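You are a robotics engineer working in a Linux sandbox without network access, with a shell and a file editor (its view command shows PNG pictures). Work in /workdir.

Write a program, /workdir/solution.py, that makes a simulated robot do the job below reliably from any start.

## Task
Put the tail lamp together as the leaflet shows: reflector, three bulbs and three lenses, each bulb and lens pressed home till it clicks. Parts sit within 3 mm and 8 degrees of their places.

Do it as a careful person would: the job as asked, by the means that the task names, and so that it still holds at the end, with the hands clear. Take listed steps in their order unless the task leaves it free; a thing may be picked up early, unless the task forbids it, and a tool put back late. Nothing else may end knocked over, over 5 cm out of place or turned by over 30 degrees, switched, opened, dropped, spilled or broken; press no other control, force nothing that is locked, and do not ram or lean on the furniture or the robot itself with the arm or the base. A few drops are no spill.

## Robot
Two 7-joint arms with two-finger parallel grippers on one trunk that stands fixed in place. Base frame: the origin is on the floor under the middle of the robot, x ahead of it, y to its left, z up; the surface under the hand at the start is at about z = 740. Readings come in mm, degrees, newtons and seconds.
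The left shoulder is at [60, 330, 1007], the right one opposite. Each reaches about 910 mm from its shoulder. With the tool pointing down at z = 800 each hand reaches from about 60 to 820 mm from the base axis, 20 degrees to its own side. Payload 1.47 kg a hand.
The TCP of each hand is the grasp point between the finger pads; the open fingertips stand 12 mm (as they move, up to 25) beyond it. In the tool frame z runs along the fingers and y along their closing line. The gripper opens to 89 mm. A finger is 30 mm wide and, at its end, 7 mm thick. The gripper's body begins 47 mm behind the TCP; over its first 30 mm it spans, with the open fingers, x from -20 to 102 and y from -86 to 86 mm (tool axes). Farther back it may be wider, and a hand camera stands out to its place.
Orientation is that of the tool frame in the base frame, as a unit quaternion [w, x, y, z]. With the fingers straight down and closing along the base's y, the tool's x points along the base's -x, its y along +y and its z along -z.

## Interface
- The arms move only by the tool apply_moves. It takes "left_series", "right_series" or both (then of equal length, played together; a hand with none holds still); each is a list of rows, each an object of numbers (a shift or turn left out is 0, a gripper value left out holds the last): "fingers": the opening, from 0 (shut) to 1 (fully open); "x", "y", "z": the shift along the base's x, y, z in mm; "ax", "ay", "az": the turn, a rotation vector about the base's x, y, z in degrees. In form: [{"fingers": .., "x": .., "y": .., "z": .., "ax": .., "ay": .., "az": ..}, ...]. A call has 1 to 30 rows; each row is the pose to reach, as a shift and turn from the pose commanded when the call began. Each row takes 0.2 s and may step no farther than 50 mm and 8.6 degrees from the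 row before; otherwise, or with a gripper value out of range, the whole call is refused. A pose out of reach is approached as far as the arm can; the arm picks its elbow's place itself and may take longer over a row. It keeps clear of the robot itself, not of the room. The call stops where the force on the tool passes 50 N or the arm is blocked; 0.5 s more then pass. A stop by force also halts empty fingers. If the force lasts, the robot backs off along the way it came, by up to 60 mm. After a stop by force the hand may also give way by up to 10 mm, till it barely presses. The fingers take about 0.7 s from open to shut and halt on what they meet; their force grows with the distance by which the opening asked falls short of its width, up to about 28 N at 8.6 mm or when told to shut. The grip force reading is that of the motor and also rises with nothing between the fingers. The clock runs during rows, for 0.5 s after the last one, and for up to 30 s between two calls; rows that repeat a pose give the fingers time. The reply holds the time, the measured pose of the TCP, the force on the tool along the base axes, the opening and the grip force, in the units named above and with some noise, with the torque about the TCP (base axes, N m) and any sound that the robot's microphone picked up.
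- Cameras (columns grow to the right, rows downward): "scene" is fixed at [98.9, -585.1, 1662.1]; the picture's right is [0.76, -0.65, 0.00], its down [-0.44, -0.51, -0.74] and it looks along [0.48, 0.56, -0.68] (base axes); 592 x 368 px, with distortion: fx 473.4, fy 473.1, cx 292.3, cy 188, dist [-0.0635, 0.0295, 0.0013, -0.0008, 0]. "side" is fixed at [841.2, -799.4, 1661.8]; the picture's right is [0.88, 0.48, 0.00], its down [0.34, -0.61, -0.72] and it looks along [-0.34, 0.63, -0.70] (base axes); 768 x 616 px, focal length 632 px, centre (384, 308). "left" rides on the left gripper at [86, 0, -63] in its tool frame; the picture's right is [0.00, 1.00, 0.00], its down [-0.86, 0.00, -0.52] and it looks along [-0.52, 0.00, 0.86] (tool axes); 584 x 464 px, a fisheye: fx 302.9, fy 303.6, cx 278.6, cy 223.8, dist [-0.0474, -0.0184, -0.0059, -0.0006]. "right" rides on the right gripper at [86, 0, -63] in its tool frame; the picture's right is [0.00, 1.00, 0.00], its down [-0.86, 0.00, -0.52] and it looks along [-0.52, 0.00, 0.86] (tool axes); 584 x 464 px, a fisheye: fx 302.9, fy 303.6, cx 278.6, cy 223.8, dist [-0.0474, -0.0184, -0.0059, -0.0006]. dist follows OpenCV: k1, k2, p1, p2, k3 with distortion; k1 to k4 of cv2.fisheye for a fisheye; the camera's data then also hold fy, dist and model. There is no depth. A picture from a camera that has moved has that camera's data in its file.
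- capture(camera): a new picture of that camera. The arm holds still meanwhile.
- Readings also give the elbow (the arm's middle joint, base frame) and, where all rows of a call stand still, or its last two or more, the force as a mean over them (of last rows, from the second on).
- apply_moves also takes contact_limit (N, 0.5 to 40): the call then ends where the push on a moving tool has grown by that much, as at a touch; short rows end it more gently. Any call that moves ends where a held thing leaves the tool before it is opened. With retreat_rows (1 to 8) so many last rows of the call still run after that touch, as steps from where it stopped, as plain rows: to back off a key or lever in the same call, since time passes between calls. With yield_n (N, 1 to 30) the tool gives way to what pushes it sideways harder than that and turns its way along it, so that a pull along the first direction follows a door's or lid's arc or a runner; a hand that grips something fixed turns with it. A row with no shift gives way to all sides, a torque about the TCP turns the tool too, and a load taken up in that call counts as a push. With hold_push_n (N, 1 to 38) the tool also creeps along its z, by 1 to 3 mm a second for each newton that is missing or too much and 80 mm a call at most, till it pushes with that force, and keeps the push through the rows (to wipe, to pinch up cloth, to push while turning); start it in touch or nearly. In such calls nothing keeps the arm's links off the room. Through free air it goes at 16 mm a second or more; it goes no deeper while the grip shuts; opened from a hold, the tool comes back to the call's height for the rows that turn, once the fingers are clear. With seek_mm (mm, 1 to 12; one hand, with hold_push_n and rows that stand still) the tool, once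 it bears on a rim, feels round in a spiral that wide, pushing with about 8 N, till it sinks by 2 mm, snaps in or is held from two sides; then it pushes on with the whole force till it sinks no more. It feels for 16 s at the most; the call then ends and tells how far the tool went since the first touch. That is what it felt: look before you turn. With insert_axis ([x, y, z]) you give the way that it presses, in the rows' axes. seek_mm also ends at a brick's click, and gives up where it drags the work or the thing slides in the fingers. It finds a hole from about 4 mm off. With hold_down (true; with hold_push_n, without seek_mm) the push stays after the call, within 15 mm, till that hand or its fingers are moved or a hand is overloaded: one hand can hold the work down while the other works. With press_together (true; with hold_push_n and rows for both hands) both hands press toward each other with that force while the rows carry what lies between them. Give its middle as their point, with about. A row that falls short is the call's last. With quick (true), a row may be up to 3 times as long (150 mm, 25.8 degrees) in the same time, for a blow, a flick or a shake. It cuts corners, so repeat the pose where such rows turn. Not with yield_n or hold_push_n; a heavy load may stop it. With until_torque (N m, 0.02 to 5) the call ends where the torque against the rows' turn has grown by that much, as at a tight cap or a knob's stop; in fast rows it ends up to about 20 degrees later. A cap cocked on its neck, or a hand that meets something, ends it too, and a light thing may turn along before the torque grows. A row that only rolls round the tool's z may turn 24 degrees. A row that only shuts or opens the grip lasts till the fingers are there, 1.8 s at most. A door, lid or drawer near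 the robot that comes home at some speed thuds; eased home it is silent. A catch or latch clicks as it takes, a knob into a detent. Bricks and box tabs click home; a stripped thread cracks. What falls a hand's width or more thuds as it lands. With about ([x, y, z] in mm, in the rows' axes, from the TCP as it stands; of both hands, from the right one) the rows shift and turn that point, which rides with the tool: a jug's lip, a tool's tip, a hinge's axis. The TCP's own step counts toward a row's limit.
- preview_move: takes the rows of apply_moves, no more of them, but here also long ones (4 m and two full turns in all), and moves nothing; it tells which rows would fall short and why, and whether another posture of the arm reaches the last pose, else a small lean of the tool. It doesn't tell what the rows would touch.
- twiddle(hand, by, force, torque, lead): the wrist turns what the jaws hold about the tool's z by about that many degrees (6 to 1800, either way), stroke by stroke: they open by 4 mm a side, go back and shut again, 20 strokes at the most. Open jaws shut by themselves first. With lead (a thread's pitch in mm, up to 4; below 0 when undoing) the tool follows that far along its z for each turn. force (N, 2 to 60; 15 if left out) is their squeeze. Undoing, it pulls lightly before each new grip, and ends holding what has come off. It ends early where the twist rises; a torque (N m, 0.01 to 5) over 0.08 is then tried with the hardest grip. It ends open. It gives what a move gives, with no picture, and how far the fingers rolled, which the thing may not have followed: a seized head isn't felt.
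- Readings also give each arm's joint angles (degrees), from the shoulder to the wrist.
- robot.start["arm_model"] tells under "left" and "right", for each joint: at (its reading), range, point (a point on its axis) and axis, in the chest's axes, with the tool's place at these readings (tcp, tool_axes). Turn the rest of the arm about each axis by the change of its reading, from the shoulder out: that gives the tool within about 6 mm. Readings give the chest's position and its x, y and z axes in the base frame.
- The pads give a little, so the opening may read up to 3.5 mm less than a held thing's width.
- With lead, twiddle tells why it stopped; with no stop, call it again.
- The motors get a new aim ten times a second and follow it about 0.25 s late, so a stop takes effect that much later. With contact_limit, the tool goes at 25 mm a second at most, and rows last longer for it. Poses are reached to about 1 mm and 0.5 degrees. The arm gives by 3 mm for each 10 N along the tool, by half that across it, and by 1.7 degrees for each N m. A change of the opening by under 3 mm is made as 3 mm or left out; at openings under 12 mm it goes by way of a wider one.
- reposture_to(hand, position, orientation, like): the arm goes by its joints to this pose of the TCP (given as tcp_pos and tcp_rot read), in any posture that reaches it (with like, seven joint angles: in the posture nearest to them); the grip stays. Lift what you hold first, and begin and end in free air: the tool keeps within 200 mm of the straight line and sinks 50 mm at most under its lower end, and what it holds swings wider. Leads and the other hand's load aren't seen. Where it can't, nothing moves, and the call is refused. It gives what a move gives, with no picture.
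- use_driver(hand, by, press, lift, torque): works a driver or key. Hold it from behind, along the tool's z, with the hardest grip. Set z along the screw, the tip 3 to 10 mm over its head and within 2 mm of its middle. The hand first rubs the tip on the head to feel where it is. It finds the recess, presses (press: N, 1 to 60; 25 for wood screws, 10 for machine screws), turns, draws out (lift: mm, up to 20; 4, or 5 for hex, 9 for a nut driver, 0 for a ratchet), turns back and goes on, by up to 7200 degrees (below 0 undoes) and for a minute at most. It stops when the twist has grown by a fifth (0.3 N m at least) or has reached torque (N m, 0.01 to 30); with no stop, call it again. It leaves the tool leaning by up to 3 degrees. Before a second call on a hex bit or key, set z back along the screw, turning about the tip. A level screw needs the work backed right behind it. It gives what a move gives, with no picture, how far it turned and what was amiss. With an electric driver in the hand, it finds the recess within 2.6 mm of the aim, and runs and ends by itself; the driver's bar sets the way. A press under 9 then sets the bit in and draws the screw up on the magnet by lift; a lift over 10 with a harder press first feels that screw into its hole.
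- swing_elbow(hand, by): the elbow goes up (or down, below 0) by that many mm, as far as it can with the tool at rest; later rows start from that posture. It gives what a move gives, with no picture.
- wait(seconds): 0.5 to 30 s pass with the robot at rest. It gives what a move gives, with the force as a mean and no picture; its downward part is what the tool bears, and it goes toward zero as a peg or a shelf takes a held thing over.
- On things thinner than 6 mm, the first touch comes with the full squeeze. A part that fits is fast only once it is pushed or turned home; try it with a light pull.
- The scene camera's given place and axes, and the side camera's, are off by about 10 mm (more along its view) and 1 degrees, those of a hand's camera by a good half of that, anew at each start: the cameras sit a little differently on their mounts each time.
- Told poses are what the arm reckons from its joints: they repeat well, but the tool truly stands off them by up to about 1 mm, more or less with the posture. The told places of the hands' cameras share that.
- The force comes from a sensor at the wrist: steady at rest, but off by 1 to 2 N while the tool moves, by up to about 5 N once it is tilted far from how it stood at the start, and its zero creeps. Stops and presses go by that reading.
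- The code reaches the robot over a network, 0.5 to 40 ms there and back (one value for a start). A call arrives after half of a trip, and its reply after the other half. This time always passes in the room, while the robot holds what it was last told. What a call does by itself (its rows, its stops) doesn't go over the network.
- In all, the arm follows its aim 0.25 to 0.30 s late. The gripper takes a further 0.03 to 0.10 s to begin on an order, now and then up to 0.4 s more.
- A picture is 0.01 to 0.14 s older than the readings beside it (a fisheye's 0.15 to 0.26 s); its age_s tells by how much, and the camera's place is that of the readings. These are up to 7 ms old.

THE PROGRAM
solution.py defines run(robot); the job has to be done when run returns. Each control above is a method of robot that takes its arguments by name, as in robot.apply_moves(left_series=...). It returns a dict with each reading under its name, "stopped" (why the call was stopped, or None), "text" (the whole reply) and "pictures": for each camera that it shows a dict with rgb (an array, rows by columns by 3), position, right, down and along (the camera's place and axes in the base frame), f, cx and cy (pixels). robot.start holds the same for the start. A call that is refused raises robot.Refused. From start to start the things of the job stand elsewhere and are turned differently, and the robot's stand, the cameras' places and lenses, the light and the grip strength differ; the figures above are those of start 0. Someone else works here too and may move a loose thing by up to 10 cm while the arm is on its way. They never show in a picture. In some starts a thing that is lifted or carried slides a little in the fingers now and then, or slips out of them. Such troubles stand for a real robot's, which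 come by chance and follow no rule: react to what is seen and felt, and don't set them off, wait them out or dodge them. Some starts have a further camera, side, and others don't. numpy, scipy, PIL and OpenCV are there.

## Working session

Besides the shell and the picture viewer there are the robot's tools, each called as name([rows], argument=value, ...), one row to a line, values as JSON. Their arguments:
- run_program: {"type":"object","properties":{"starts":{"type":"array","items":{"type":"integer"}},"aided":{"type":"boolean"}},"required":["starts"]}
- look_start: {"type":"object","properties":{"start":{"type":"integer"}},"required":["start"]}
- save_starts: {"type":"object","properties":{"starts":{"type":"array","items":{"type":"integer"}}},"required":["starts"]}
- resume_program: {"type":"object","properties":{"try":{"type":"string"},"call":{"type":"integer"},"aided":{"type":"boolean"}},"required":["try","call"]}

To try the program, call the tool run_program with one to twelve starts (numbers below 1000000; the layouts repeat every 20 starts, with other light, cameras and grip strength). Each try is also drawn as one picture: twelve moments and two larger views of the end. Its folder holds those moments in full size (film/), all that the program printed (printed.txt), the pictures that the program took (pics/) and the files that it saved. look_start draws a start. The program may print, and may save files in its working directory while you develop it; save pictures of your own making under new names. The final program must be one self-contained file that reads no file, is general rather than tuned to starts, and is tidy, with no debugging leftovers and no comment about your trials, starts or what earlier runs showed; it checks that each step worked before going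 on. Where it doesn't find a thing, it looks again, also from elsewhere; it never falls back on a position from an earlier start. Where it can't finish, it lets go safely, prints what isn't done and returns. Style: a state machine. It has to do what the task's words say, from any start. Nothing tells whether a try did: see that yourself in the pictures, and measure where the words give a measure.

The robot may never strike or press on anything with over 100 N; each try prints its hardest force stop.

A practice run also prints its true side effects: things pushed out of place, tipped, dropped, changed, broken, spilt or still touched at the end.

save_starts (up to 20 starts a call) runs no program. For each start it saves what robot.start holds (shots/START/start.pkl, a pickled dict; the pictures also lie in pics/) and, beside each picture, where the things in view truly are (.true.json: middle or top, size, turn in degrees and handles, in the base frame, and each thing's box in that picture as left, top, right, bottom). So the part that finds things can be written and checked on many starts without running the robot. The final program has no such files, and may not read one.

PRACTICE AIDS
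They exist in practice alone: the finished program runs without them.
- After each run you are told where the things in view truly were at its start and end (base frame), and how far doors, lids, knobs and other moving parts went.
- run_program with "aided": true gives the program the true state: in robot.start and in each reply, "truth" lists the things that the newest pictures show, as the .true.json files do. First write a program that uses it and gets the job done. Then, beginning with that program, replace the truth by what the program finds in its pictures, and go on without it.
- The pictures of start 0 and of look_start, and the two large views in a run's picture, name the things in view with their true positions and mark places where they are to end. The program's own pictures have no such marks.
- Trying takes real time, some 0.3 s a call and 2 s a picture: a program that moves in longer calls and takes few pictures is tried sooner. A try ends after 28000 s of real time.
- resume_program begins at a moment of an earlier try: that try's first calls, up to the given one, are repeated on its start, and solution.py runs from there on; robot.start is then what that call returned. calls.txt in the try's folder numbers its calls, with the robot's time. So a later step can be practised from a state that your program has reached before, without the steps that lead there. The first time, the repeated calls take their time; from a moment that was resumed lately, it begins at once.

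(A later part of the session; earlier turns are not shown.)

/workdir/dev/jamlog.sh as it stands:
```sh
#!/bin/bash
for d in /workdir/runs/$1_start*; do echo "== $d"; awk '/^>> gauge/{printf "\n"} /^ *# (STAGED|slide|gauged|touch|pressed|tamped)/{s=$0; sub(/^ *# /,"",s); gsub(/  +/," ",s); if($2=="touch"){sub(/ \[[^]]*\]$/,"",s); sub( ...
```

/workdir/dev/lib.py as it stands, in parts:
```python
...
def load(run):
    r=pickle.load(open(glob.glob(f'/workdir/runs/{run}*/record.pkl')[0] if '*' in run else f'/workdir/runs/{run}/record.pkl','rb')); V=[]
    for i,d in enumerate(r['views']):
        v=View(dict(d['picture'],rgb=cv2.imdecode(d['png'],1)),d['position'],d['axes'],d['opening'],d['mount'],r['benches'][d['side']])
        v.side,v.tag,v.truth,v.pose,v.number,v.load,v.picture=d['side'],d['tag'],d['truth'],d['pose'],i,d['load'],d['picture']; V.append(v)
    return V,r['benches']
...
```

run_program(starts=[172,173,174,176,169,170], aided=true)

```text
start 172: the program ran to its end; ended at 507 s after 383 calls; force stops 0; side effects: none; picture: runs/050_start172/film.png
truly, at the start (base frame, mm): reflector bowl middle [724.0, 262.0, 748.0], turned -11.0 degrees; stop lamp bulb middle [692.0, -170.0, 758.0], turned 32.0 degrees; tail lamp lens middle [580.0, 276.0, 765.0], turned -130.0 degrees; indicator bulb middle [594.0, -247.0, 755.0], turned -79.0 degrees; indicator bulb middle [618.0, 144.0, 755.0], turned 107.0 degrees; indicator lens middle [576.0, 56.0, 765.0], turned -101.0 degrees; indicator lens middle [763.0, -131.0, 765.0], turned 55.0 degrees
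truly, at the end (base frame, mm): reflector bowl middle [690.0, 49.0, 794.0], turned -26.0 degrees; stop lamp bulb middle [690.0, 50.0, 806.0], turned 88.0 degrees; tail lamp lens middle [580.0, 276.0, 765.0], turned -130.0 degrees; indicator bulb middle [690.0, -50.0, 803.0], turned -87.0 degrees; indicator bulb middle [690.0, 150.0, 803.0], turned 86.0 degrees; indicator lens middle [576.0, 56.0, 765.0], turned -101.0 degrees; indicator lens middle [763.0, -131.0, 765.0], turned 55.0 degrees; bulb holder middle [585.0, -120.0, 748.0], turned -90.0 degrees; lamp leaflet middle [971.0, 90.0, 873.0], turned -92.0 degrees; door middle [51.0, 572.0, 999.0], turned to 0.0 degrees (shut 0.0, open 100.0); flange nut middle [865.0, -435.0, 746.0], turned -90.0 degrees
truly, parts that move: door turns from 0 (shut) to 100 (open) degrees: 0 at the start, 0 to 0 on the way, 0 at the end
The reflector lies on its seat.
The stop bulb has clicked home.
The indicator bulb has clicked home.
The indicator bulb has clicked home.
Not done: the tail lens isn't fitted.
Not done: the indicator lens isn't fitted.
Not done: the indicator lens isn't fitted.
calls 383 views 56 real 478

start 173: the program ran to its end; ended at 477 s after 375 calls; force stops 0; side effects: none; picture: runs/050_start173/film.png
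truly, at the start (base frame, mm): reflector bowl middle [410.0, 648.0, 748.0], turned 112.0 degrees; stop lamp bulb middle [562.0, 527.0, 758.0], turned -38.0 degrees; tail lamp lens middle [374.0, 450.0, 765.0], turned 121.0 degrees; indicator bulb middle [450.0, 358.0, 755.0], turned -89.0 degrees; indicator bulb middle [656.0, 167.0, 755.0], turned -135.0 degrees; indicator lens middle [655.0, 459.0, 765.0], turned -42.0 degrees; indicator lens middle [751.0, 293.0, 765.0], turned 27.0 degrees; bulb holder middle [569.0, 258.0, 748.0], turned -45.0 degrees; lamp leaflet middle [734.0, 596.0, 873.0], turned -47.0 degrees
truly, at the end (base frame, mm): reflector bowl middle [523.0, 453.0, 794.0], turned 112.0 degrees; stop lamp bulb middle [523.0, 453.0, 806.0], turned -47.0 degrees; tail lamp lens middle [374.0, 450.0, 765.0], turned 121.0 degrees; indicator bulb middle [594.0, 382.0, 803.0], turned -49.0 degrees; indicator bulb middle [452.0, 523.0, 803.0], turned 132.0 degrees; indicator lens middle [655.0, 459.0, 765.0], turned -42.0 degrees; indicator lens middle [751.0, 293.0, 765.0], turned 27.0 degrees; lamp leaflet middle [734.0, 596.0, 873.0], turned -47.0 degrees; bulb holder middle [569.0, 258.0, 748.0], turned -45.0 degrees
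The reflector lies on its seat.
The stop bulb has clicked home.
The indicator bulb has clicked home.
The indicator bulb has clicked home.
Not done: the tail lens isn't fitted.
Not done: the indicator lens isn't fitted.
Not done: the indicator lens isn't fitted.
calls 375 views 47 real 463

start 174: the program ran to its end; ended at 676 s after 526 calls; force stops 0; side effects: none; picture: runs/050_start174/film.png
truly, at the start (base frame, mm): reflector bowl middle [608.0, 41.0, 748.0], turned -115.0 degrees; stop lamp bulb middle [603.0, 272.0, 758.0], turned 70.0 degrees; tail lamp lens middle [585.0, 140.0, 765.0], turned 139.0 degrees; indicator bulb middle [700.0, -232.0, 755.0], turned -89.0 degrees; indicator bulb middle [665.0, -158.0, 755.0], turned 93.0 degrees; indicator lens middle [759.0, -154.0, 765.0], turned -112.0 degrees; indicator lens middle [780.0, 48.0, 765.0], turned 157.0 degrees; bulb holder middle [585.0, -120.0, 748.0], turned -90.0 degrees
truly, at the end (base frame, mm): reflector bowl middle [690.0, 50.0, 794.0], turned -11.0 degrees; stop lamp bulb middle [690.0, 50.0, 806.0], turned 90.0 degrees; tail lamp lens middle [583.0, 197.0, 767.0], turned 162.0 degrees; indicator bulb middle [690.0, -50.0, 803.0], turned -93.0 degrees; indicator bulb middle [690.0, 150.0, 803.0], turned 90.0 degrees; indicator lens middle [759.0, -154.0, 765.0], turned -112.0 degrees; indicator lens middle [780.0, 48.0, 765.0], turned 157.0 degrees; lamp leaflet middle [965.0, 26.0, 873.0], turned -102.0 degrees; bulb holder middle [585.0, -120.0, 748.0], turned -90.0 degrees; bright drive sprocket middle [720.0, -515.0, 757.0], turned -90.0 degrees; sprocket board middle [720.0, -515.0, 747.0], turned -90.0 degrees
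truly, parts that move: door turns from 0 (shut) to 100 (open) degrees: 0 at the start, 0 to 0 on the way, 0 at the end
The reflector lies on its seat.
The stop bulb has clicked home.
The indicator bulb has clicked home.
The indicator bulb has clicked home.
Not done: the tail lens isn't fitted.
Not done: the indicator lens isn't fitted.
Not done: the indicator lens isn't fitted.
calls 526 views 52 real 618

start 176: the program ran to its end; ended at 600 s after 465 calls; force stops 0; side effects: none; picture: runs/050_start176/film.png
truly, at the start (base frame, mm): reflector bowl middle [588.0, 250.0, 748.0], turned -56.0 degrees; stop lamp bulb middle [662.0, -117.0, 758.0], turned 7.0 degrees; tail lamp lens middle [693.0, 282.0, 765.0], turned 51.0 degrees; indicator bulb middle [587.0, 95.0, 755.0], turned -99.0 degrees; indicator bulb middle [711.0, -99.0, 755.0], turned -33.0 degrees; indicator lens middle [726.0, -156.0, 765.0], turned 71.0 degrees; indicator lens middle [762.0, 34.0, 765.0], turned 75.0 degrees
truly, at the end (base frame, mm): reflector bowl middle [690.0, 50.0, 794.0], turned -86.0 degrees; stop lamp bulb middle [690.0, 50.0, 806.0], turned 88.0 degrees; tail lamp lens middle [693.0, 282.0, 765.0], turned 51.0 degrees; indicator bulb middle [690.0, 150.0, 803.0], turned -92.0 degrees; indicator bulb middle [711.0, -99.0, 755.0], turned -33.0 degrees; indicator lens middle [726.0, -156.0, 765.0], turned 71.0 degrees; indicator lens middle [762.0, 34.0, 765.0], turned 75.0 degrees; lamp leaflet middle [951.0, 153.0, 873.0], turned -77.0 degrees; bulb holder middle [585.0, -120.0, 748.0], turned -90.0 degrees; bright drive sprocket middle [720.0, -515.0, 757.0], turned -90.0 degrees; sprocket board middle [720.0, -515.0, 747.0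], turned -90.0 degrees
truly, parts that move: door turns from 0 (shut) to 100 (open) degrees: 0 at the start, 0 to 0 on the way, 0 at the end
The reflector lies on its seat.
The stop bulb has clicked home.
The indicator bulb has clicked home.
Not done: the indicator bulb isn't fitted.
Not done: the tail lens isn't fitted.
Not done: the indicator lens isn't fitted.
Not done: the indicator lens isn't fitted.
calls 465 views 43 real 573

start 169: the program ran to its end; ended at 553 s after 432 calls; force stops 0; side effects: none; picture: runs/050_start169/film.png
truly, at the start (base frame, mm): reflector bowl middle [752.0, 344.0, 748.0], turned 158.0 degrees; stop lamp bulb middle [581.0, 325.0, 758.0], turned 171.0 degrees; tail lamp lens middle [609.0, 423.0, 765.0], turned 31.0 degrees; indicator bulb middle [567.0, 91.0, 755.0], turned 33.0 degrees; indicator bulb middle [653.0, -117.0, 755.0], turned -144.0 degrees; indicator lens middle [774.0, 226.0, 765.0], turned 149.0 degrees; indicator lens middle [584.0, 195.0, 765.0], turned -84.0 degrees; bulb holder middle [585.0, -70.0, 748.0], turned -90.0 degrees; door middle [51.0, 622.0, 999.0], turned to 0.0 degrees (shut 0.0, open 100.0)
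truly, at the end (base frame, mm): reflector bowl middle [690.0, 99.0, 794.0], turned 157.0 degrees; stop lamp bulb middle [690.0, 100.0, 806.0], turned 89.0 degrees; tail lamp lens middle [609.0, 423.0, 765.0], turned 31.0 degrees; indicator bulb middle [690.0, 200.0, 803.0], turned 88.0 degrees; indicator bulb middle [690.0, 0.0, 803.0], turned -93.0 degrees; indicator lens middle [774.0, 226.0, 765.0], turned 149.0 degrees; indicator lens middle [584.0, 195.0, 765.0], turned -84.0 degrees; bulb holder middle [585.0, -70.0, 748.0], turned -90.0 degrees; lamp leaflet middle [962.0, 177.0, 873.0], turned -101.0 degrees; flange nut middle [865.0, -385.0, 746.0], turned -90.0 degrees
truly, parts that move: door turns from 0 (shut) to 100 (open) degrees: 0 at the start, 0 to 0 on the way, 0 at the end
The reflector lies on its seat.
The stop bulb has clicked home.
The indicator bulb has clicked home.
The indicator bulb has clicked home.
Not done: the tail lens isn't fitted.
Not done: the indicator lens isn't fitted.
Not done: the indicator lens isn't fitted.
calls 432 views 53 real 512

start 170: the program ran to its end; ended at 425 s after 317 calls; force stops 0; side effects: none; picture: runs/050_start170/film.png
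truly, at the start (base frame, mm): reflector bowl middle [635.0, 297.0, 748.0], turned -14.0 degrees; stop lamp bulb middle [524.0, -218.0, 758.0], turned -163.0 degrees; tail lamp lens middle [579.0, 123.0, 765.0], turned -161.0 degrees; indicator bulb middle [701.0, 233.0, 755.0], turned 112.0 degrees; indicator bulb middle [746.0, -188.0, 755.0], turned 39.0 degrees; indicator lens middle [778.0, -20.0, 765.0], turned 106.0 degrees; indicator lens middle [686.0, -166.0, 765.0], turned 17.0 degrees; bulb holder middle [585.0, -120.0, 748.0], turned -90.0 degrees
truly, at the end (base frame, mm): reflector bowl middle [690.0, 50.0, 794.0], turned -13.0 degrees; stop lamp bulb middle [690.0, 50.0, 806.0], turned -89.0 degrees; tail lamp lens middle [579.0, 123.0, 765.0], turned -161.0 degrees; indicator bulb middle [690.0, 150.0, 803.0], turned 86.0 degrees; indicator bulb middle [690.0, -50.0, 803.0], turned 86.0 degrees; indicator lens middle [778.0, -20.0, 765.0], turned 106.0 degrees; indicator lens middle [686.0, -166.0, 765.0], turned 17.0 degrees; bulb holder middle [585.0, -120.0, 748.0], turned -90.0 degrees; lamp leaflet middle [958.0, 90.0, 873.0], turned -100.0 degrees; door middle [51.0, 572.0, 999.0], turned to 0.0 degrees (shut 0.0, open 100.0); flange nut middle [865.0, -435.0, 746.0], turned -90.0 degrees
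truly, parts that move: door turns from 0 (shut) to 100 (open) degrees: 0 at the start, 0 to 0 on the way, 0 at the end
The reflector lies on its seat.
The stop bulb has clicked home.
The indicator bulb has clicked home.
The indicator bulb has clicked home.
Not done: the tail lens isn't fitted.
Not done: the indicator lens isn't fitted.
Not done: the indicator lens isn't fitted.
calls 317 views 52 real 426
```

```bash
cd /workdir && dev/jamlog.sh 050
```

```text
== /workdir/runs/050_start169
STAGED 3 -3 8 | slide [-0. 0. 0.] | touch 6.2 | gauged 2.3 | slide [-0. -0.01 -2.3 ] | touch 8.61............ | touch 8.48 | touch 8.4............ | touch 8.39.............................. | touch 8.5 | touch 8.6 | touch 8.42............... | pressed stop bulb 1 [-0.1 0.2 16.9] -0.53 [-2.2 -0.24 -0.53]
STAGED -5 -2 0 | slide [-0. 0. 0.] | touch 13.8 | gauged -5.3 | slide [-0.01 0.01 5.3 ] | touch 7.2. | pressed indicator bulb 1 [-0.7 0.7 13.5] -0.4 [ 0.46 1.32 -0.4 ]
STAGED -3 -3 14 | slide [ 4.12 -0. 0.73] | touch 11.7 | gauged -3.2 | slide [1.73 0.01 3.56] | touch 8.7............ | touch 8.5 | touch 8.1............ | touch 8.0...... | pressed indicator bulb 1 [ 0.4 0.4 13.3] -0.38 [ 0.7 0.18 -0.38]
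== /workdir/runs/050_start170
STAGED -5 -2 0 | slide [11.76 0. -2.05] | touch 13.89 | gauged -5.39 | slide [ 0.95 -0.03 5.3 ] | touch 8.32 | pressed stop bulb 1 [ 1.3 -0.4 13.5] -0.55 [ 1.2 1.67 -0.55]
STAGED 0 5 12 | slide [-5.01 -0. -0. ] | touch 8.69 | gauged -0.19 | touch 8.89.... | pressed indicator bulb 1 [-1.7 0.2 18.9] -0.09 [ 0.51 0.38 -0.09]
STAGED 4 0 12 | slide [-3.63 -0. -0.32] | touch 4.8 | gauged 3.7 | slide [ 0.32 -0.01 -3.69] | touch 8.2............ | touch 8.5 | touch 8.7 | touch 7.9..... | pressed indicator bulb 1 [ 0.1 0.1 15.1] -0.49 [ 0.13 -0.03 -0.49]
== /workdir/runs/050_start172
STAGED 3 -3 8 | slide [ 0. -0. 0.] | touch 5.8 | gauged 2.7 | slide [ 3.95 -0. -1.74] | touch 8.02... | pressed stop bulb 1 [-0.6 -0.3 16.9] -0.55 [ 0.65 0.31 -0.55]
STAGED -3 -3 14 | slide [ 5.79 -0. -0. ] | touch 11.9 | gauged -3.4 | slide [2.88 0.01 3.4 ] | touch 8.6............ | touch 7.7... | pressed indicator bulb 1 [-1. 0.6 16.2] -1.1 [ 0.09 -0.16 -1.1 ]
STAGED 5 0 -18 | slide [-4.69 -0. -0.41] | touch 3.7 | gauged 4.8 | slide [ 0.42 0. -4.78] | touch 8.2............ | touch 8.3 | touch 8.4............ | touch 7.9.......................... | pressed indicator bulb 1 [ 0.6 0.8 20.1] -0.58 [ 0.67 0.76 -0.58]
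== /workdir/runs/050_start173
STAGED -4 0 10 | slide [ 3.35 -0. -0. ] | touch 12.7 | gauged -4.2 | slide [0. 0.01 4.2 ] | touch 8.71............ | touch 8.8 | touch 8.5 | touch 8.7.... | pressed stop bulb 1 [-2.9 -0.6 17.2] -0.6 [ 0.3 -0.12 -0.6 ]
STAGED -3 -3 14 | slide [ 5.32 0. -0.02] | touch 11.91 | gauged -3.41 | slide [2.7 0. 3.4] | touch 7.59............ | touch 8.49 | touch 8.69 | touch 7.69.... | pressed indicator bulb 1 [-3.6 -0.2 15.2] -0.51 [ 0.1 0.22 -0.51]
STAGED -3 -3 14 | slide [ 5.95 0. -0.02] | touch 11.71 | gauged -3.21 | slide [ 3.11 -0. 3.2 ] | touch 7.8............ | touch 8.4............ | touch 8.3............ | touch 7.8..... | pressed indicator bulb 1 [-3.6 -1.9 16.1] -0.6 [ 0.17 0.19 -0.6 ]
== /workdir/runs/050_start174
STAGED 4 2 -12 | slide [-6.48 -0. 0.61] | touch 4.79 | gauged 3.71 | slide [-3.75 -0. -3.38] | touch 8.81............ | touch 8.72 | touch 8.71 | touch 8.6.............................. | pressed stop bulb 1 [-1.3 0.3 16.3] -0.07 [ 0.73 -0.22 -0.07]
STAGED 0 5 12 | slide [-5.43 -0. -0.48] | touch 8.71 | gauged -0.21 | touch 8.81............ | touch 8.91 | touch 8.61 | touch 8.61..... | pressed indicator bulb 1 [ 0.1 -0.2 14.6] -0.28 [ 0.61 0.01 -0.28]
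STAGED -3 -3 14 | slide [ 3.79 -0. 1.78] | touch 11.9 | gauged -3.4 | slide [1.26 0. 4.35] | touch 7.8............ | touch 8.78 | touch 7.9............ | touch 7.98.............................. | touch 7.9............ | touch 7.69............ | touch 7.79.............................. | touch 7.6....... | pressed indicator bulb
== /workdir/runs/050_start176
STAGED -4 0 10 | slide [2.28 0. 0.61] | touch 12.81 | gauged -4.31 | slide [-1.12 -0. 4.16] | touch 8.68............ | touch 8.3 | touch 8.29 | touch 8.3.... | pressed stop bulb 1 [-0.5 -0.1 16.1] -0.46 [ 1.02 0. -0.46]
STAGED -3 -3 14 | slide [ 5.48 0. -0.01] | touch 11.9 | gauged -3.4 | slide [ 0. -0.01 3.4 ] | touch 8.3............ | touch 8.31............ | touch 8.29............ | touch 8.41.............................. | touch 8.5 | touch 8.2............ | touch 8.29.............................. | touch 8.13.............................
```

View /workdir/runs/050_start174/film.png

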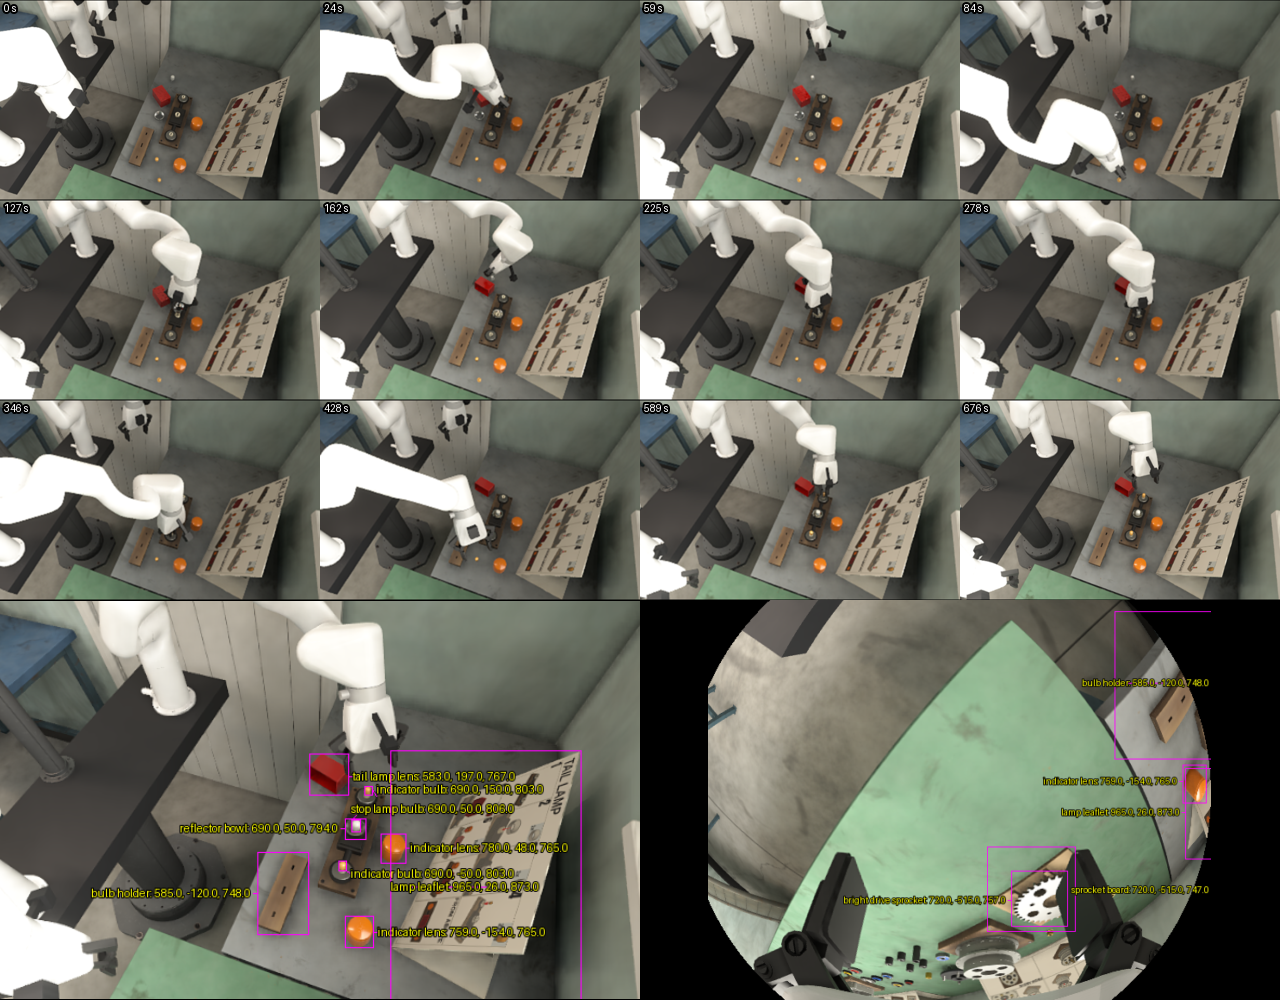

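```bash
cd /workdir && python3 - <<'P'
import pickle,numpy as np
r=pickle.load(open('runs/050_start174/record.pkl','rb'))
last=None
for i,v in enumerate(r['views']):
    t=[(x['centre'],x['yaw'],x.get('tilt')) for x in v['truth'] or [] if x['name']=='tail lamp lens']
    if t and t!=last: print(i,v['tag'],v['side'],v['pose'].round(),t); last=t
P
grep -n "heard" runs/050_start174/log.txt | cut -c1-220; grep -n "plan" runs/050_start174/log.txt | cut -c1-200
```

```text
0 find_lamp/advance/_adv/run left [423. 156. 980.   0.  15.] [([585.0, 140.0, 765.0], 139.0, 0)]
23 sight/inspect/advance/_adv left [603. 272. 779. 240.  40.] [([573.0, 205.0, 765.0], 138.0, 0)]
24 sight/inspect/advance/_adv left [603. 272. 778. 288.  40.] [([583.0, 202.0, 767.0], 163.0, 90)]
25 sight/inspect/advance/_adv left [604. 273. 778. 204.  40.] [([582.0, 199.0, 767.0], 162.0, 90)]
26 sight/inspect/advance/_adv left [605. 271. 794. 155.  29.] [([584.0, 195.0, 767.0], 161.0, 90)]
27 sight/aim_grasp/approach/advance left [603. 273. 864. 290.   5.] [([583.0, 197.0, 767.0], 162.0, 90)]
301:203 280.5 nudge/lean/press l [689.3  52.3 830.4] F [-0.8  0.2 16.5] M [ 0.03  0.18 -0.01] w 19.6 j [ 30  49 -11  70  14  58 136] ['heard: snap']
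449:299 402.1 nudge/lean/press r [689.5 -50.7 825.4] F [ 0.2 -0.2 14.4] M [-0.06  0.04 -0.04] w 14.8 j [26 49 -2 69 -3 58 52] ['heard: snap']
829:520 669.9 nudge/lean/press l [689.8 151.1 827. ] F [ 0.3 -0.8 14.5] M [0.02 0.   0.02] w 14.8 j [  5  34  10 102  24  26 -60] ['heard: snap']
69:   # plan reflector left [608.92  40.84 770.12 157.68   5.  ] [690.24  50.88 816.12 262.68   5.  ] 56.0 25.66 True
139:   # plan stop bulb left [602.99 272.89 783.39 289.68   5.  ] [689.89  50.89 830.39 307.68   5.  ] 32.0 26.01 True
340:   # plan indicator bulb right [ 699.5  -232.02  778.42  159.68   -5.  ] [689.1  -50.39 825.42 157.26  -5.  ] 26.8 26.07 True
487:   # plan indicator bulb left [ 663.17 -156.56  781.22  131.68  -25.  ] [688.08 152.81 828.31 127.68 -25.  ] 26.8 21.86 True
```

```bash
cd /workdir && sed -n '/^>> inspect/,/^>> decide/p' runs/050_start174/log.txt | head -22 | cut -c1-150; ls dev/*.py | tr '\n' ' '; sed -n 1,60p dev/lying.py | head -40; ls runs/*/record.pkl | wc -l; sed -n 1,131p src/b_view.py
```

```text
>> inspect 87
88 145.3 go_to/swing_to/travel/inspect l [602.9 272.3 838.2] F [-0.2 -0.1  0.3] M [ 0.05 -0.02  0.02] w 88.7 j [-7 41  1 83 31 83 42] 
89 146.7 travel/inspect l [603.1 272.3 778.2] F [-0.1  0.   0.6] M [ 0.04 -0.03  0.02] w 88.7 j [-7 47  1 83 31 78 39] 
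90 147.7 view/sight/inspect l [603.1 272.5 778.6] F [0.1 0.  0.5] M [0.04 0.   0.  ] w 88.7 j [-7 47  1 83 31 78 39] 
91 capture 23
   # sight stop bulb [0.11 0.63 0.  ] 0.0 0.98
92 149.2 travel/inspect l [603.  272.7 838.4] F [ 0.  -0.2  0.5] M [ 0.06 -0.02  0.  ] w 88.7 j [-7 41  1 83 31 83 42] 
93 150.7 go_to/swing_to/travel/inspect l [602.8 272.3 837.9] F [-0.4  0.   0.1] M [ 0.01 -0.03  0.04] w 88.7 j [ -6  22   0 117  58  49  59] 
94 152.0 travel/inspect l [603.1 273.1 778.1] F [-0.5  0.  -0.4] M [-0.02 -0.05  0.04] w 88.7 j [ -6  30   1 115  62  44  53] 
95 153.1 view/sight/inspect l [602.9 272.5 778.3] F [-0.1 -0.3  0.1] M [0.05 0.   0.02] w 88.7 j [ -6  30   1 116  62  44  52] 
96 capture 24
   # sight stop bulb [-0.22  0.43  0.  ] 0.0 0.97
97 154.6 travel/inspect l [602.9 272.5 838.2] F [ 0.  -0.3  0. ] M [0.04 0.   0.01] w 88.7 j [ -6  22   0 117  57  48  60] 
98 156.8 go_to/swing_to/travel/inspect l [603.6 271.8 838. ] F [ 0.1 -0.4  0.6] M [ 0.06 -0.03 -0.03] w 88.7 j [ -2  59   1  50  15 108  23] 
99 158.2 travel/inspect l [603.7 272.6 778. ] F [ 0.2 -0.2  0.4] M [ 0.03 -0.01 -0.01] w 88.7 j [ -1  64   1  52  14 102  22] 
100 159.2 view/sight/inspect l [603.7 272.7 778.1] F [ 0.  -0.3  0.5] M [ 0.05 -0.04 -0.02] w 88.7 j [ -1  64   1  52  14 102  22] 
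101 capture 25
   # sight stop bulb [0.12 0.39 0.  ] 0.0 0.97
102 160.7 travel/inspect l [604.  272.4 830.6] F [ 0.1 -0.3  0.5] M [ 0.05 -0.02 -0.03] w 88.7 j [ -2  60   1  50  14 107  23] 
103 162.2 go_to/swing_to/travel/inspect l [601.2 273.4 830.8] F [0.1 0.1 0.2] M [-0.02  0.    0.01] w 88.7 j [  9  49   0  67  -7  93 -13] 
104 163.5 travel/inspect l [605.  271.4 794.7] F [-10.    3.4  44.7] M [-2.38  1.03 -0.43] w 89.6 j [  7  52   1  67  -6  89 -16] 
105 164.6 view/sight/inspect l [605.2 270.9 794.5] F [-9.8  2.4 43.3] M [-2.24  0.93 -0.4 ] w 89.6 j [  7  52   1  67  -6  89 -16] 
dev/base.py dev/cam.py dev/dev_list.py dev/dev_mont.py dev/drop.py dev/edge.py dev/ex1.py dev/fk.py dev/hook.py dev/jam.py dev/layouts.py dev/lib.py dev/lying.py dev/nopress.py dev/overlay.py dev/probe.py dev/seat153.py dev/seat164.py dev/show.py dev/stand.py dev/state.py dev/stop2.py dev/swivel.py dev/t1.py dev/t10.py dev/t11.py dev/t12.py dev/t13.py dev/t14.py dev/t15.py dev/t16.py dev/t17.py dev/t18.py dev/t19.py dev/t2.py dev/t20.py dev/t21.py dev/t22.py dev/t23.py dev/t24.py dev/t25.py dev/t26.py dev/t27.py dev/t28.py dev/t29.py dev/t3.py dev/t30.py dev/t31.py dev/t32.py dev/t33.py dev/t34.py dev/t35.py dev/t36.py dev/t37.py dev/t38.py dev/t39.py dev/t4.py dev/t40.py dev/t41.py dev/t42.py dev/t43.py dev/t44.py dev/t45.py dev/t46.py dev/t5.py dev/t6.py dev/t7.py dev/t8.py dev/t9.py dev/tip.py dev/touchstats.py dev/verdict.py dev/yawstats.py import sys,re,glob
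# condensed account of every transfer that began with a lying bulb
for d in sorted(glob.glob('/workdir/runs/%s*'%sys.argv[1])):
    L=open(d+'/log.txt').read().split('\n'); lying=False; o=''
    for i,l in enumerate(L):
        t=re.sub(r'\[ +','[',re.sub(r' +',' ',l)).strip()
        if t.startswith('>> inspect'): lying=False
        if t.startswith('# fallen'): lying=True
        if not lying: continue
        if t.startswith('# plan'):
            a,b=[np_.split() for np_ in re.findall(r'\[([^\]]*)\]',t)]; w=t.split()
            o+='\n  %s%s %s %.0f/%.0f>%.0f/%.0f m%.0f %s'%(L[i-2].split()[0] if 0 else '',w[2][0],[x for x in w if x in('left','right')][0][0],float(a[3]),float(a[4]),float(b[3]),float(b[4]),float(w[-2]),'HOME' if w[-1]=='True' else 'lay')
        elif t.startswith('>> grip'): o+=' w'+re.search(r' w ([0-9.]+)',L[i+1]).group(1)+'@'+t.split()[2]
        elif t.startswith('# touch'): o+=' t%s'%re.search(r'[\])] (-?[0-9.]+)',t).group(1)
        elif t.startswith('# twist'): o+='~'
        elif t.startswith('# slide') and re.search('[1-9]',t): o+=' '+t[2:]
        elif t.startswith('# pressed') and 'lightly' not in t: o+=' P'+t.split(' bulb ')[-1].split('] ')[0]+'] '+t.split('] ')[1].split()[0]
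        elif t.startswith(('>> recover','>> tamp')): o+=' '+t[3:].upper()
    print(d[14:],o)
157
# ---------------------------------------------------------------- pictures

TABLE_SPOTS = grid(np.arange(-170, 130, 7), np.arange(-320, 400, 7), [0])


class View:
    """A hand camera's picture with the tool pose that it was taken from.

    The mount (shift and turn of the camera in its own axes) is the hand's and is shared, so
    that every picture gains from a better calibration.
    """

    def __init__(self, picture, position, axes, opening, mount, bench=None):
        self.position, self.axes, self.opening, self.mount, self.bench = position, axes, opening, mount, bench
        self.focal = np.array([picture["f"], picture.get("fy", picture["f"])])
        self.centre = np.array([picture["cx"], picture["cy"]])
        self.bend = np.append(np.asarray(picture["dist"], float)[3::-1], 1.0)
        self.rgb = picture["rgb"]
        self.open = self.unhidden()

    @property
    def eye(self):
        return self.position + self.axes @ (CAMERA_AT + CAMERA_AXES @ self.mount[:3])

    @property
    def camera_axes(self):
        return self.axes @ CAMERA_AXES @ Rotation.from_rotvec(self.mount[3:], degrees=True).as_matrix()

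    def project(self, points):
        local = (points - self.eye) @ self.camera_axes
        off_axis = np.hypot(local[..., 0], local[..., 1]) + 1e-9
        angle = np.minimum(np.arctan2(off_axis, local[..., 2]), 1.4)
        scale = angle * np.polyval(self.bend, angle ** 2) / off_axis
        return local[..., :2] * scale[..., None] * self.focal + self.centre

    def rays(self, pixels):
        plane = (pixels - self.centre) / self.focal
        angle = bent = np.linalg.norm(plane, axis=-1, keepdims=True)
        for _ in range(8):
            angle = bent / np.polyval(self.bend, angle ** 2)
        return np.concatenate([unit(plane) * np.sin(angle), np.cos(angle)], -1) @ self.camera_axes.T

    def unhidden(self):
        """The pixels inside the lens circle that the hand itself doesn't cover."""
        rows, columns = np.indices(self.rgb.shape[:2])
        radius = np.hypot(columns - self.centre[0], rows - self.centre[1])
        mask = (radius < 0.965 * self.focal[0]).astype(np.uint8)
        palm = np.vstack([PALM, PALM * [1, 1.6, 1] - [0, 0, 30]])
        for shape in (palm, *finger_shape(self.opening, 1), *finger_shape(self.opening, -1)):
            corners = self.project(shape @ self.axes.T + self.position).round().astype(np.int32)
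            cv2.fillConvexPoly(mask, cv2.convexHull(corners), 0)
        margin = 7 if self.mount.any() else 25
        return cv2.erode(mask, np.ones((margin, margin), np.uint8), borderValue=0)

    def sees(self, points):
        return sample(self.open, self.project(points), cv2.INTER_NEAREST) > 0

    @cached_property
    def colours(self):
        """Red, green and blue as multiples of the table's grey."""
        rgb = self.rgb.astype(np.float32)
        pale = rgb[self.open > 0]
        if self.bench is not None:
            table = from_bench(self.bench, TABLE_SPOTS)
            table = sample(rgb, self.project(table))[self.sees(table)]
            table = table[table.max(1) < 1.8 * table.min(1)]
            pale = table if len(table) > 100 else pale
        return rgb / np.maximum(np.median(pale, 0), 10)

    def contrast(self, first, second):
        a, b = self.colours[..., first], self.colours[..., second]
        return (a - b) / (a + b + 0.25)

    def brightness(self):
        return np.log(self.colours.mean(2) + 0.12)

    def warmth(self):
        """Red against blue: 0 for grey, 0.12 for paper, 0.2 for wood, more for amber and red."""
        return self.contrast(0, 2)

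    def amber(self):
        return np.minimum(self.warmth(), 1.4 * self.contrast(1, 2))

    def red(self):
        return self.contrast(0, 1) - 0.5 * np.abs(self.contrast(1, 2))

    def white(self):
        return self.brightness() - 3 * np.abs(self.warmth())

    def wood(self):
        return 0.2 - np.minimum(np.abs(self.warmth() - 0.2), 0.25)

    def glint(self):
        """Thin bright lines, such as a polished rim."""
        brightness = self.brightness()
        return np.clip(brightness - cv2.GaussianBlur(brightness, (0, 0), 2.5), 0, 0.12)


def sample(image, pixels, how=cv2.INTER_LINEAR):
    flat = pixels.reshape(-1, 2).astype(np.float32)
    padded = np.pad(flat, ((0, -len(flat) % 256), (0, 0))).reshape(-1, 256, 2)
    values = cv2.remap(image, padded, None, how)
    return values.reshape(-1, *image.shape[2:])[:len(flat)].reshape(pixels.shape[:-1] + image.shape[2:])


def peaks(score, window, count):
    """Row and column of the highest local maxima."""
    score = score.astype(np.float32)
    found = np.argwhere((score >= cv2.dilate(score, np.ones((window, window), np.uint8))) & (score > 0))
    return found[np.argsort(-score[tuple(found.T)])[:count]]


def find_edges(image, pixels, normals, reach, sign):
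    """The steepest step along each normal: its offset in pixels and its slope.

    The sign is 1 where the image must fall along the normal, -1 where it must rise, 0 for any change.
    """
    offsets = np.arange(-reach - 2, reach + 2.01, 0.25)
    line = pixels[:, None] + offsets[:, None] * normals[:, None]
    aside = 0.7 * normals[:, None, ::-1] * [1, -1]
    profile = sum(sample(image, line + k * aside, cv2.INTER_CUBIC) for k in (-1, 0, 1)) / 3
    slope = 4 * gaussian_filter1d(profile, 2.5, axis=1, order=1)
    slope = (-sign * slope if sign else np.linalg.norm(np.atleast_3d(slope), axis=2))[:, 7:-7]
    offsets = offsets[8:-8]
    before, here, after = slope[:, :-2], slope[:, 1:-1], slope[:, 2:]
    crest = here * (here >= before) * (here >= after)
    best = np.arange(len(pixels)), np.argmax(crest * (1 - 0.35 * (offsets / reach) ** 2), 1)
    shift = (before[best] - after[best]) / (2 * (before[best] - 2 * here[best] + after[best]) - 1e-9)
    return offsets[best[1]] + 0.25 * np.clip(shift, -1, 1), crest[best]
```

```bash
cd /workdir && cat dev/t44.py | head -30; cat dev/lib.py | head -40; python3 - <<'P'
import pickle,numpy as np,cv2
r=pickle.load(open('runs/050_start174/record.pkl','rb'))
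cv2.imwrite('/tmp/v23.png',np.hstack([cv2.imdecode(r['views'][i]['png'],1)[...,::-1] for i in (23,24)]))
P
```

```text
from lib import *
import lib
lib.NOTE=lambda *a:None
# plans for bulbs that lie about, with any roll
def show(t): return 'NONE' if not t else '%s %s>%s %s m%.0f%s'%(t.hand.side[0]+('' if t.part is j.part else '('+t.part.kind.name+')'),t.pick[3:].round(),t.place[3:].round(),to_bench(j.bench,t.goal.middle)[:2].round(),t.merit,' HOME' if t.step else '' if t.goal.lying else ' STAND')
rng=np.random.default_rng(int(sys.argv[1]))
for run in sys.argv[2:]:
    j,V=offline_job(run); base=[p for p in j.parts if p.kind is not REFLECTOR]
    j.fitted=[Part(REFLECTOR,np.array([0,0,46.]),frame(0)).on(j.bench)]
    for trial in range(6):
        j.parts=list(base); old=[p for p in j.parts if p.kind.blade][rng.choice([0,0,0,1,2])]; j.parts.remove(old)
        a=rng.uniform(0,360); yaw=a+rng.choice([90,-90])+rng.normal()*25; f=old.foot.copy()
        for d in np.arange(0,rng.uniform(40,130),1):
            b=lying_bulb(old.kind,old.foot+d*level(a),yaw)
            if d>25 and (distance_to(j.obstacles()[1:],b.surface()).min()<1 or to_bench(j.bench,b.middle)[0]<-170): break
        gapd=distance_to(j.obstacles()[1:],b.surface()).min()
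        if gapd<-1: continue
        roll=rng.choice([rng.uniform(0,180),101,79]); b.axes=b.axes@frame(roll)
        steps=[s for s in STEPS if s[0] is b.kind]
        j.parts.append(b); j.step=steps[rng.integers(len(steps))]; j.part=b
        o='%s %s%d %s yaw %.0f roll %.0f gap %.0f: '%(run[9:],b.kind.name[0],j.step[1],to_bench(j.bench,b.middle)[:2].round(),wrap(b.yaw-j.bench[3]),roll,gapd); t0=time.time()
        for leg in range(5):
            t=j.way_on(j.part) or j.way_to_make_room(); o+=' | '+show(t)+' %.0fs'%(time.time()-t0); t0=time.time()
            if not t or t.step: break
            j.parts.remove(t.part); j.parts.append(t.goal)
            if t.part is j.part: j.part=t.goal
        print(o.replace('.','').replace('  ',' ').replace('[ ','['),flush=True)
import glob,pickle,json,sys,time
for f in sorted(glob.glob('/workdir/src/*.py')): exec(compile(open(f).read(),f,'exec'))
FOUND=[]
def NOTE(*a): print('  #',*a)
def NOTE_FOUND(f): FOUND.append(f)
def start_view(d,h):
    q=d[h+'_tcp_rot']
    return View(d['pictures'][h],np.array(d[h+'_tcp_pos']),Rotation.from_quat([*q[1:],q[0]]).as_matrix(),d[h+'_width'],np.zeros(6))
def sheet(out,ims,cols,names=None):
    ims=[np.ascontiguousarray(np.clip(i if i.ndim==3 else np.dstack([i]*3),0,255).astype(np.uint8)[:,:,::-1]) for i in ims]
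    if names:
        for i,n in zip(ims,names): cv2.putText(i,str(n),(3,14),0,0.5,(0,255,255),1)
    H=max(i.shape[0] for i in ims);W=max(i.shape[1] for i in ims)
    ims=[cv2.copyMakeBorder(i,0,H-i.shape[0],0,W-i.shape[1],0) for i in ims]
    while len(ims)%cols: ims.append(ims[0]*0)
    cv2.imwrite(out,np.vstack([np.hstack(ims[i:i+cols]) for i in range(0,len(ims),cols)]))
def load(run):
    r=pickle.load(open(glob.glob(f'/workdir/runs/{run}*/record.pkl')[0] if '*' in run else f'/workdir/runs/{run}/record.pkl','rb')); V=[]
    for i,d in enumerate(r['views']):
        v=View(dict(d['picture'],rgb=cv2.imdecode(d['png'],1)),d['position'],d['axes'],d['opening'],d['mount'],r['benches'][d['side']])
        v.side,v.tag,v.truth,v.pose,v.number,v.load,v.picture=d['side'],d['tag'],d['truth'],d['pose'],i,d['load'],d['picture']; V.append(v)
    return V,r['benches']
def true_bench(s):
    s%=20
    if s in(3,13): return np.array([523.2,452.5,740,45])
    return np.array([690,{4:0,7:0,15:0,9:100}.get(s,50),740,0.])
np.set_printoptions(suppress=True,precision=2,linewidth=200)
SURVEYS=[r[14:] for r in sorted(glob.glob('/workdir/runs/011_*'))]+['012_start0','012_start1','012_start2','010_start0','010_start8','010_start13','009_start4']
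def survey(run):
    V,B=load(run); s=int(run.split('start')[1]); T={}
    for v in V[:20]:
        for t in v.truth or []: T[(t['name'],tuple(t['centre']))]=t
    V=V[:next((i for i,v in enumerate(V) if 'approach' in v.tag),len(V))]; V=[v for v in V if 'calibrate' in v.tag or 'survey' in v.tag]
    for v in V: v.open=v.unhidden()
    return V,B['left'],list(T.values()),s
NAMES={REFLECTOR:'reflector bowl',STOP_BULB:'stop lamp bulb',TAIL_LENS:'tail lamp lens',INDICATOR_BULB:'indicator bulb',INDICATOR_LENS:'indicator lens',HOLDER:'bulb holder'}
KINDS={n:k for k,n in NAMES.items()}
def true_part(t): k=KINDS[t['name']]; return Part(k,np.array([*t['centre'][:2],740.]),frame(t['yaw']))
def crop(v,p,size=240,edges=True,img=None,pad=1.35):
    pts,px,n=outline(v,p,64); c=(px.min(0)+px.max(0))/2; r=max((px.max(0)-px.min(0)).max()/2*pad,14); k=size/(2*r)
```

View /tmp/v23.png

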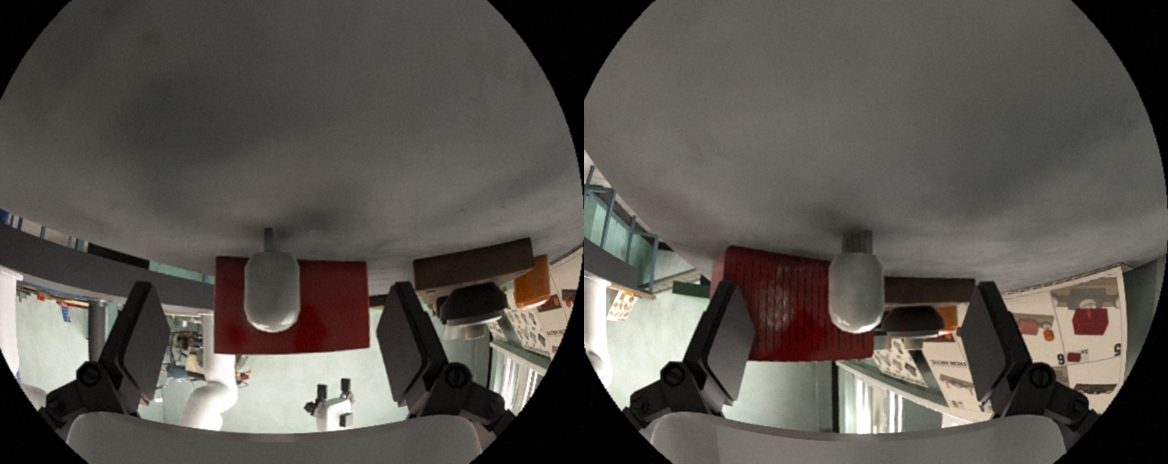

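```bash
cd /workdir && sed -n '/^class Block/,/^def in_sight/p' src/a_geometry.py | head -70; sed -n '/^def in_sight/,/^$/p' src/a_geometry.py; ls runs/*/record.pkl | cut -d/ -f2 | cut -c1-3 | uniq -c | tr '\n' ' '; nproc
```

```text
class Block:
    """An upright obstacle: a rectangle of these half sizes, grown by a radius, up to a top."""
    centre: np.ndarray
    top: float
    half: tuple = (0.0, 0.0)
    radius: float = 0.0
    yaw: float = 0.0

    def distance(self, points):
        local = np.abs((points[..., :2] - self.centre[:2]) @ frame(self.yaw)[:2, :2]) - self.half
        outside = np.linalg.norm(np.maximum(local, 0), axis=-1) + np.minimum(local.max(-1), 0)
        return np.maximum(outside - self.radius, points[..., 2] - self.top)


@dataclass
class Slope:
    """A sheet that leans back from a foot line, with everything behind it."""
    foot: np.ndarray
    yaw: float
    half_width: float
    steepness: float = 60.0

    def distance(self, points):
        local = (points - self.foot) @ frame(self.yaw, self.steepness)
        return np.maximum(local[..., 2], np.abs(local[..., 1]) - self.half_width)


def distance_to(obstacles, points):
    result = np.full(points.shape[:-1], 1e3)
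    for obstacle in obstacles:
        result = np.minimum(result, obstacle.distance(points))
    return result


def in_sight(eye, points, obstacles):
def in_sight(eye, points, obstacles):
    """Whether the lines from the points to the eye pass all obstacles."""
    steps = np.arange(3.0, 170.0, 6.0)[:, None]
    line = eye - points
    reach = np.minimum(steps, np.linalg.norm(line, axis=-1)[..., None, None])
    return distance_to(obstacles, points[..., None, :] + reach * unit(line)[..., None, :]).min(-1) > 0

      2 008       2 009      10 010       8 011       3 012      12 013       4 018      12 019       4 020       1 021       8 022       8 023       1 024       8 025       8 026      12 027       2 029       1 030       1 031      12 032       6 033       4 035       8 036       4 037       1 039       1 040       1 041       1 043       1 044       1 045       4 049       6 050 2
```

```bash
cd /workdir; ls; ls src dev backup; wc -l src/*; cat dev/build.sh
```

```text
backup
dev
keep
pics
runs
shots
solution.py
src
start0
backup:
clean_028.py
clean_034.py
clean_038.py
clean_042.py
clean_046.py
src_013
src_021
src_027
src_034
src_038
src_042
src_046

dev:
base.py
brief.sh
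build.sh
cam.py
dev_list.py
dev_mont.py
drop.py
drop.txt
edge.py
ex1.py
fk.py
hook.py
jam.py
jamlog.sh
last.sh
layouts.pkl
layouts.py
lib.py
lying.py
nopress.py
overlay.py
probe.py
resume.txt
seat153.py
seat164.py
show.py
stand.py
stand.txt
state.py
stop2.py
swivel.py
t1.py
t10.py
t11.py
t12.py
t13.py
t14.py
t15.py
t16.py
t17.py
t18.py
t19.py
t2.py
t20.py
t21.py
t22.py
t23.py
t24.py
t25.py
t26.py
t27.py
t28.py
t29.py
t3.py
t30.py
t31.py
t32.py
t33.py
t34.py
t35.py
t36.py
t37.py
t38.py
t39.py
t4.py
t40.py
t41.py
t42.py
t43.py
t44.py
t45.py
t46.py
t5.py
t6.py
t7.py
t8.py
t9.py
tip.py
tip.txt
touchstats.py
verdict.py
yawstats.py

src:
a_geometry.py
b_view.py
c_lamp.py
d_parts.py
e_blade.py
f_hand.py
g_plan.py
h_job.py
  176 src/a_geometry.py
  131 src/b_view.py
  134 src/c_lamp.py
  304 src/d_parts.py
   73 src/e_blade.py
  238 src/f_hand.py
  138 src/g_plan.py
  530 src/h_job.py
 1724 total
#!/bin/bash
# build.sh [overlay files...]   (with none: the clean final file)
cd /workdir
python3 - "$@" <<'P'
import glob,sys
parts=[open(f).read().strip('\n') for f in sorted(glob.glob('src/*.py'))]
s='\n\n\n'.join(parts)+'\n'
if not sys.argv[1:]: s=''.join(l for l in s.splitlines(True) if not l.lstrip().startswith('NOTE'))
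for f in sys.argv[1:]: s+=open(f).read()
compile(s,'solution.py','exec')
open('solution.py','w').write(s); print(len(s.split('\n')),'lines')
P
```

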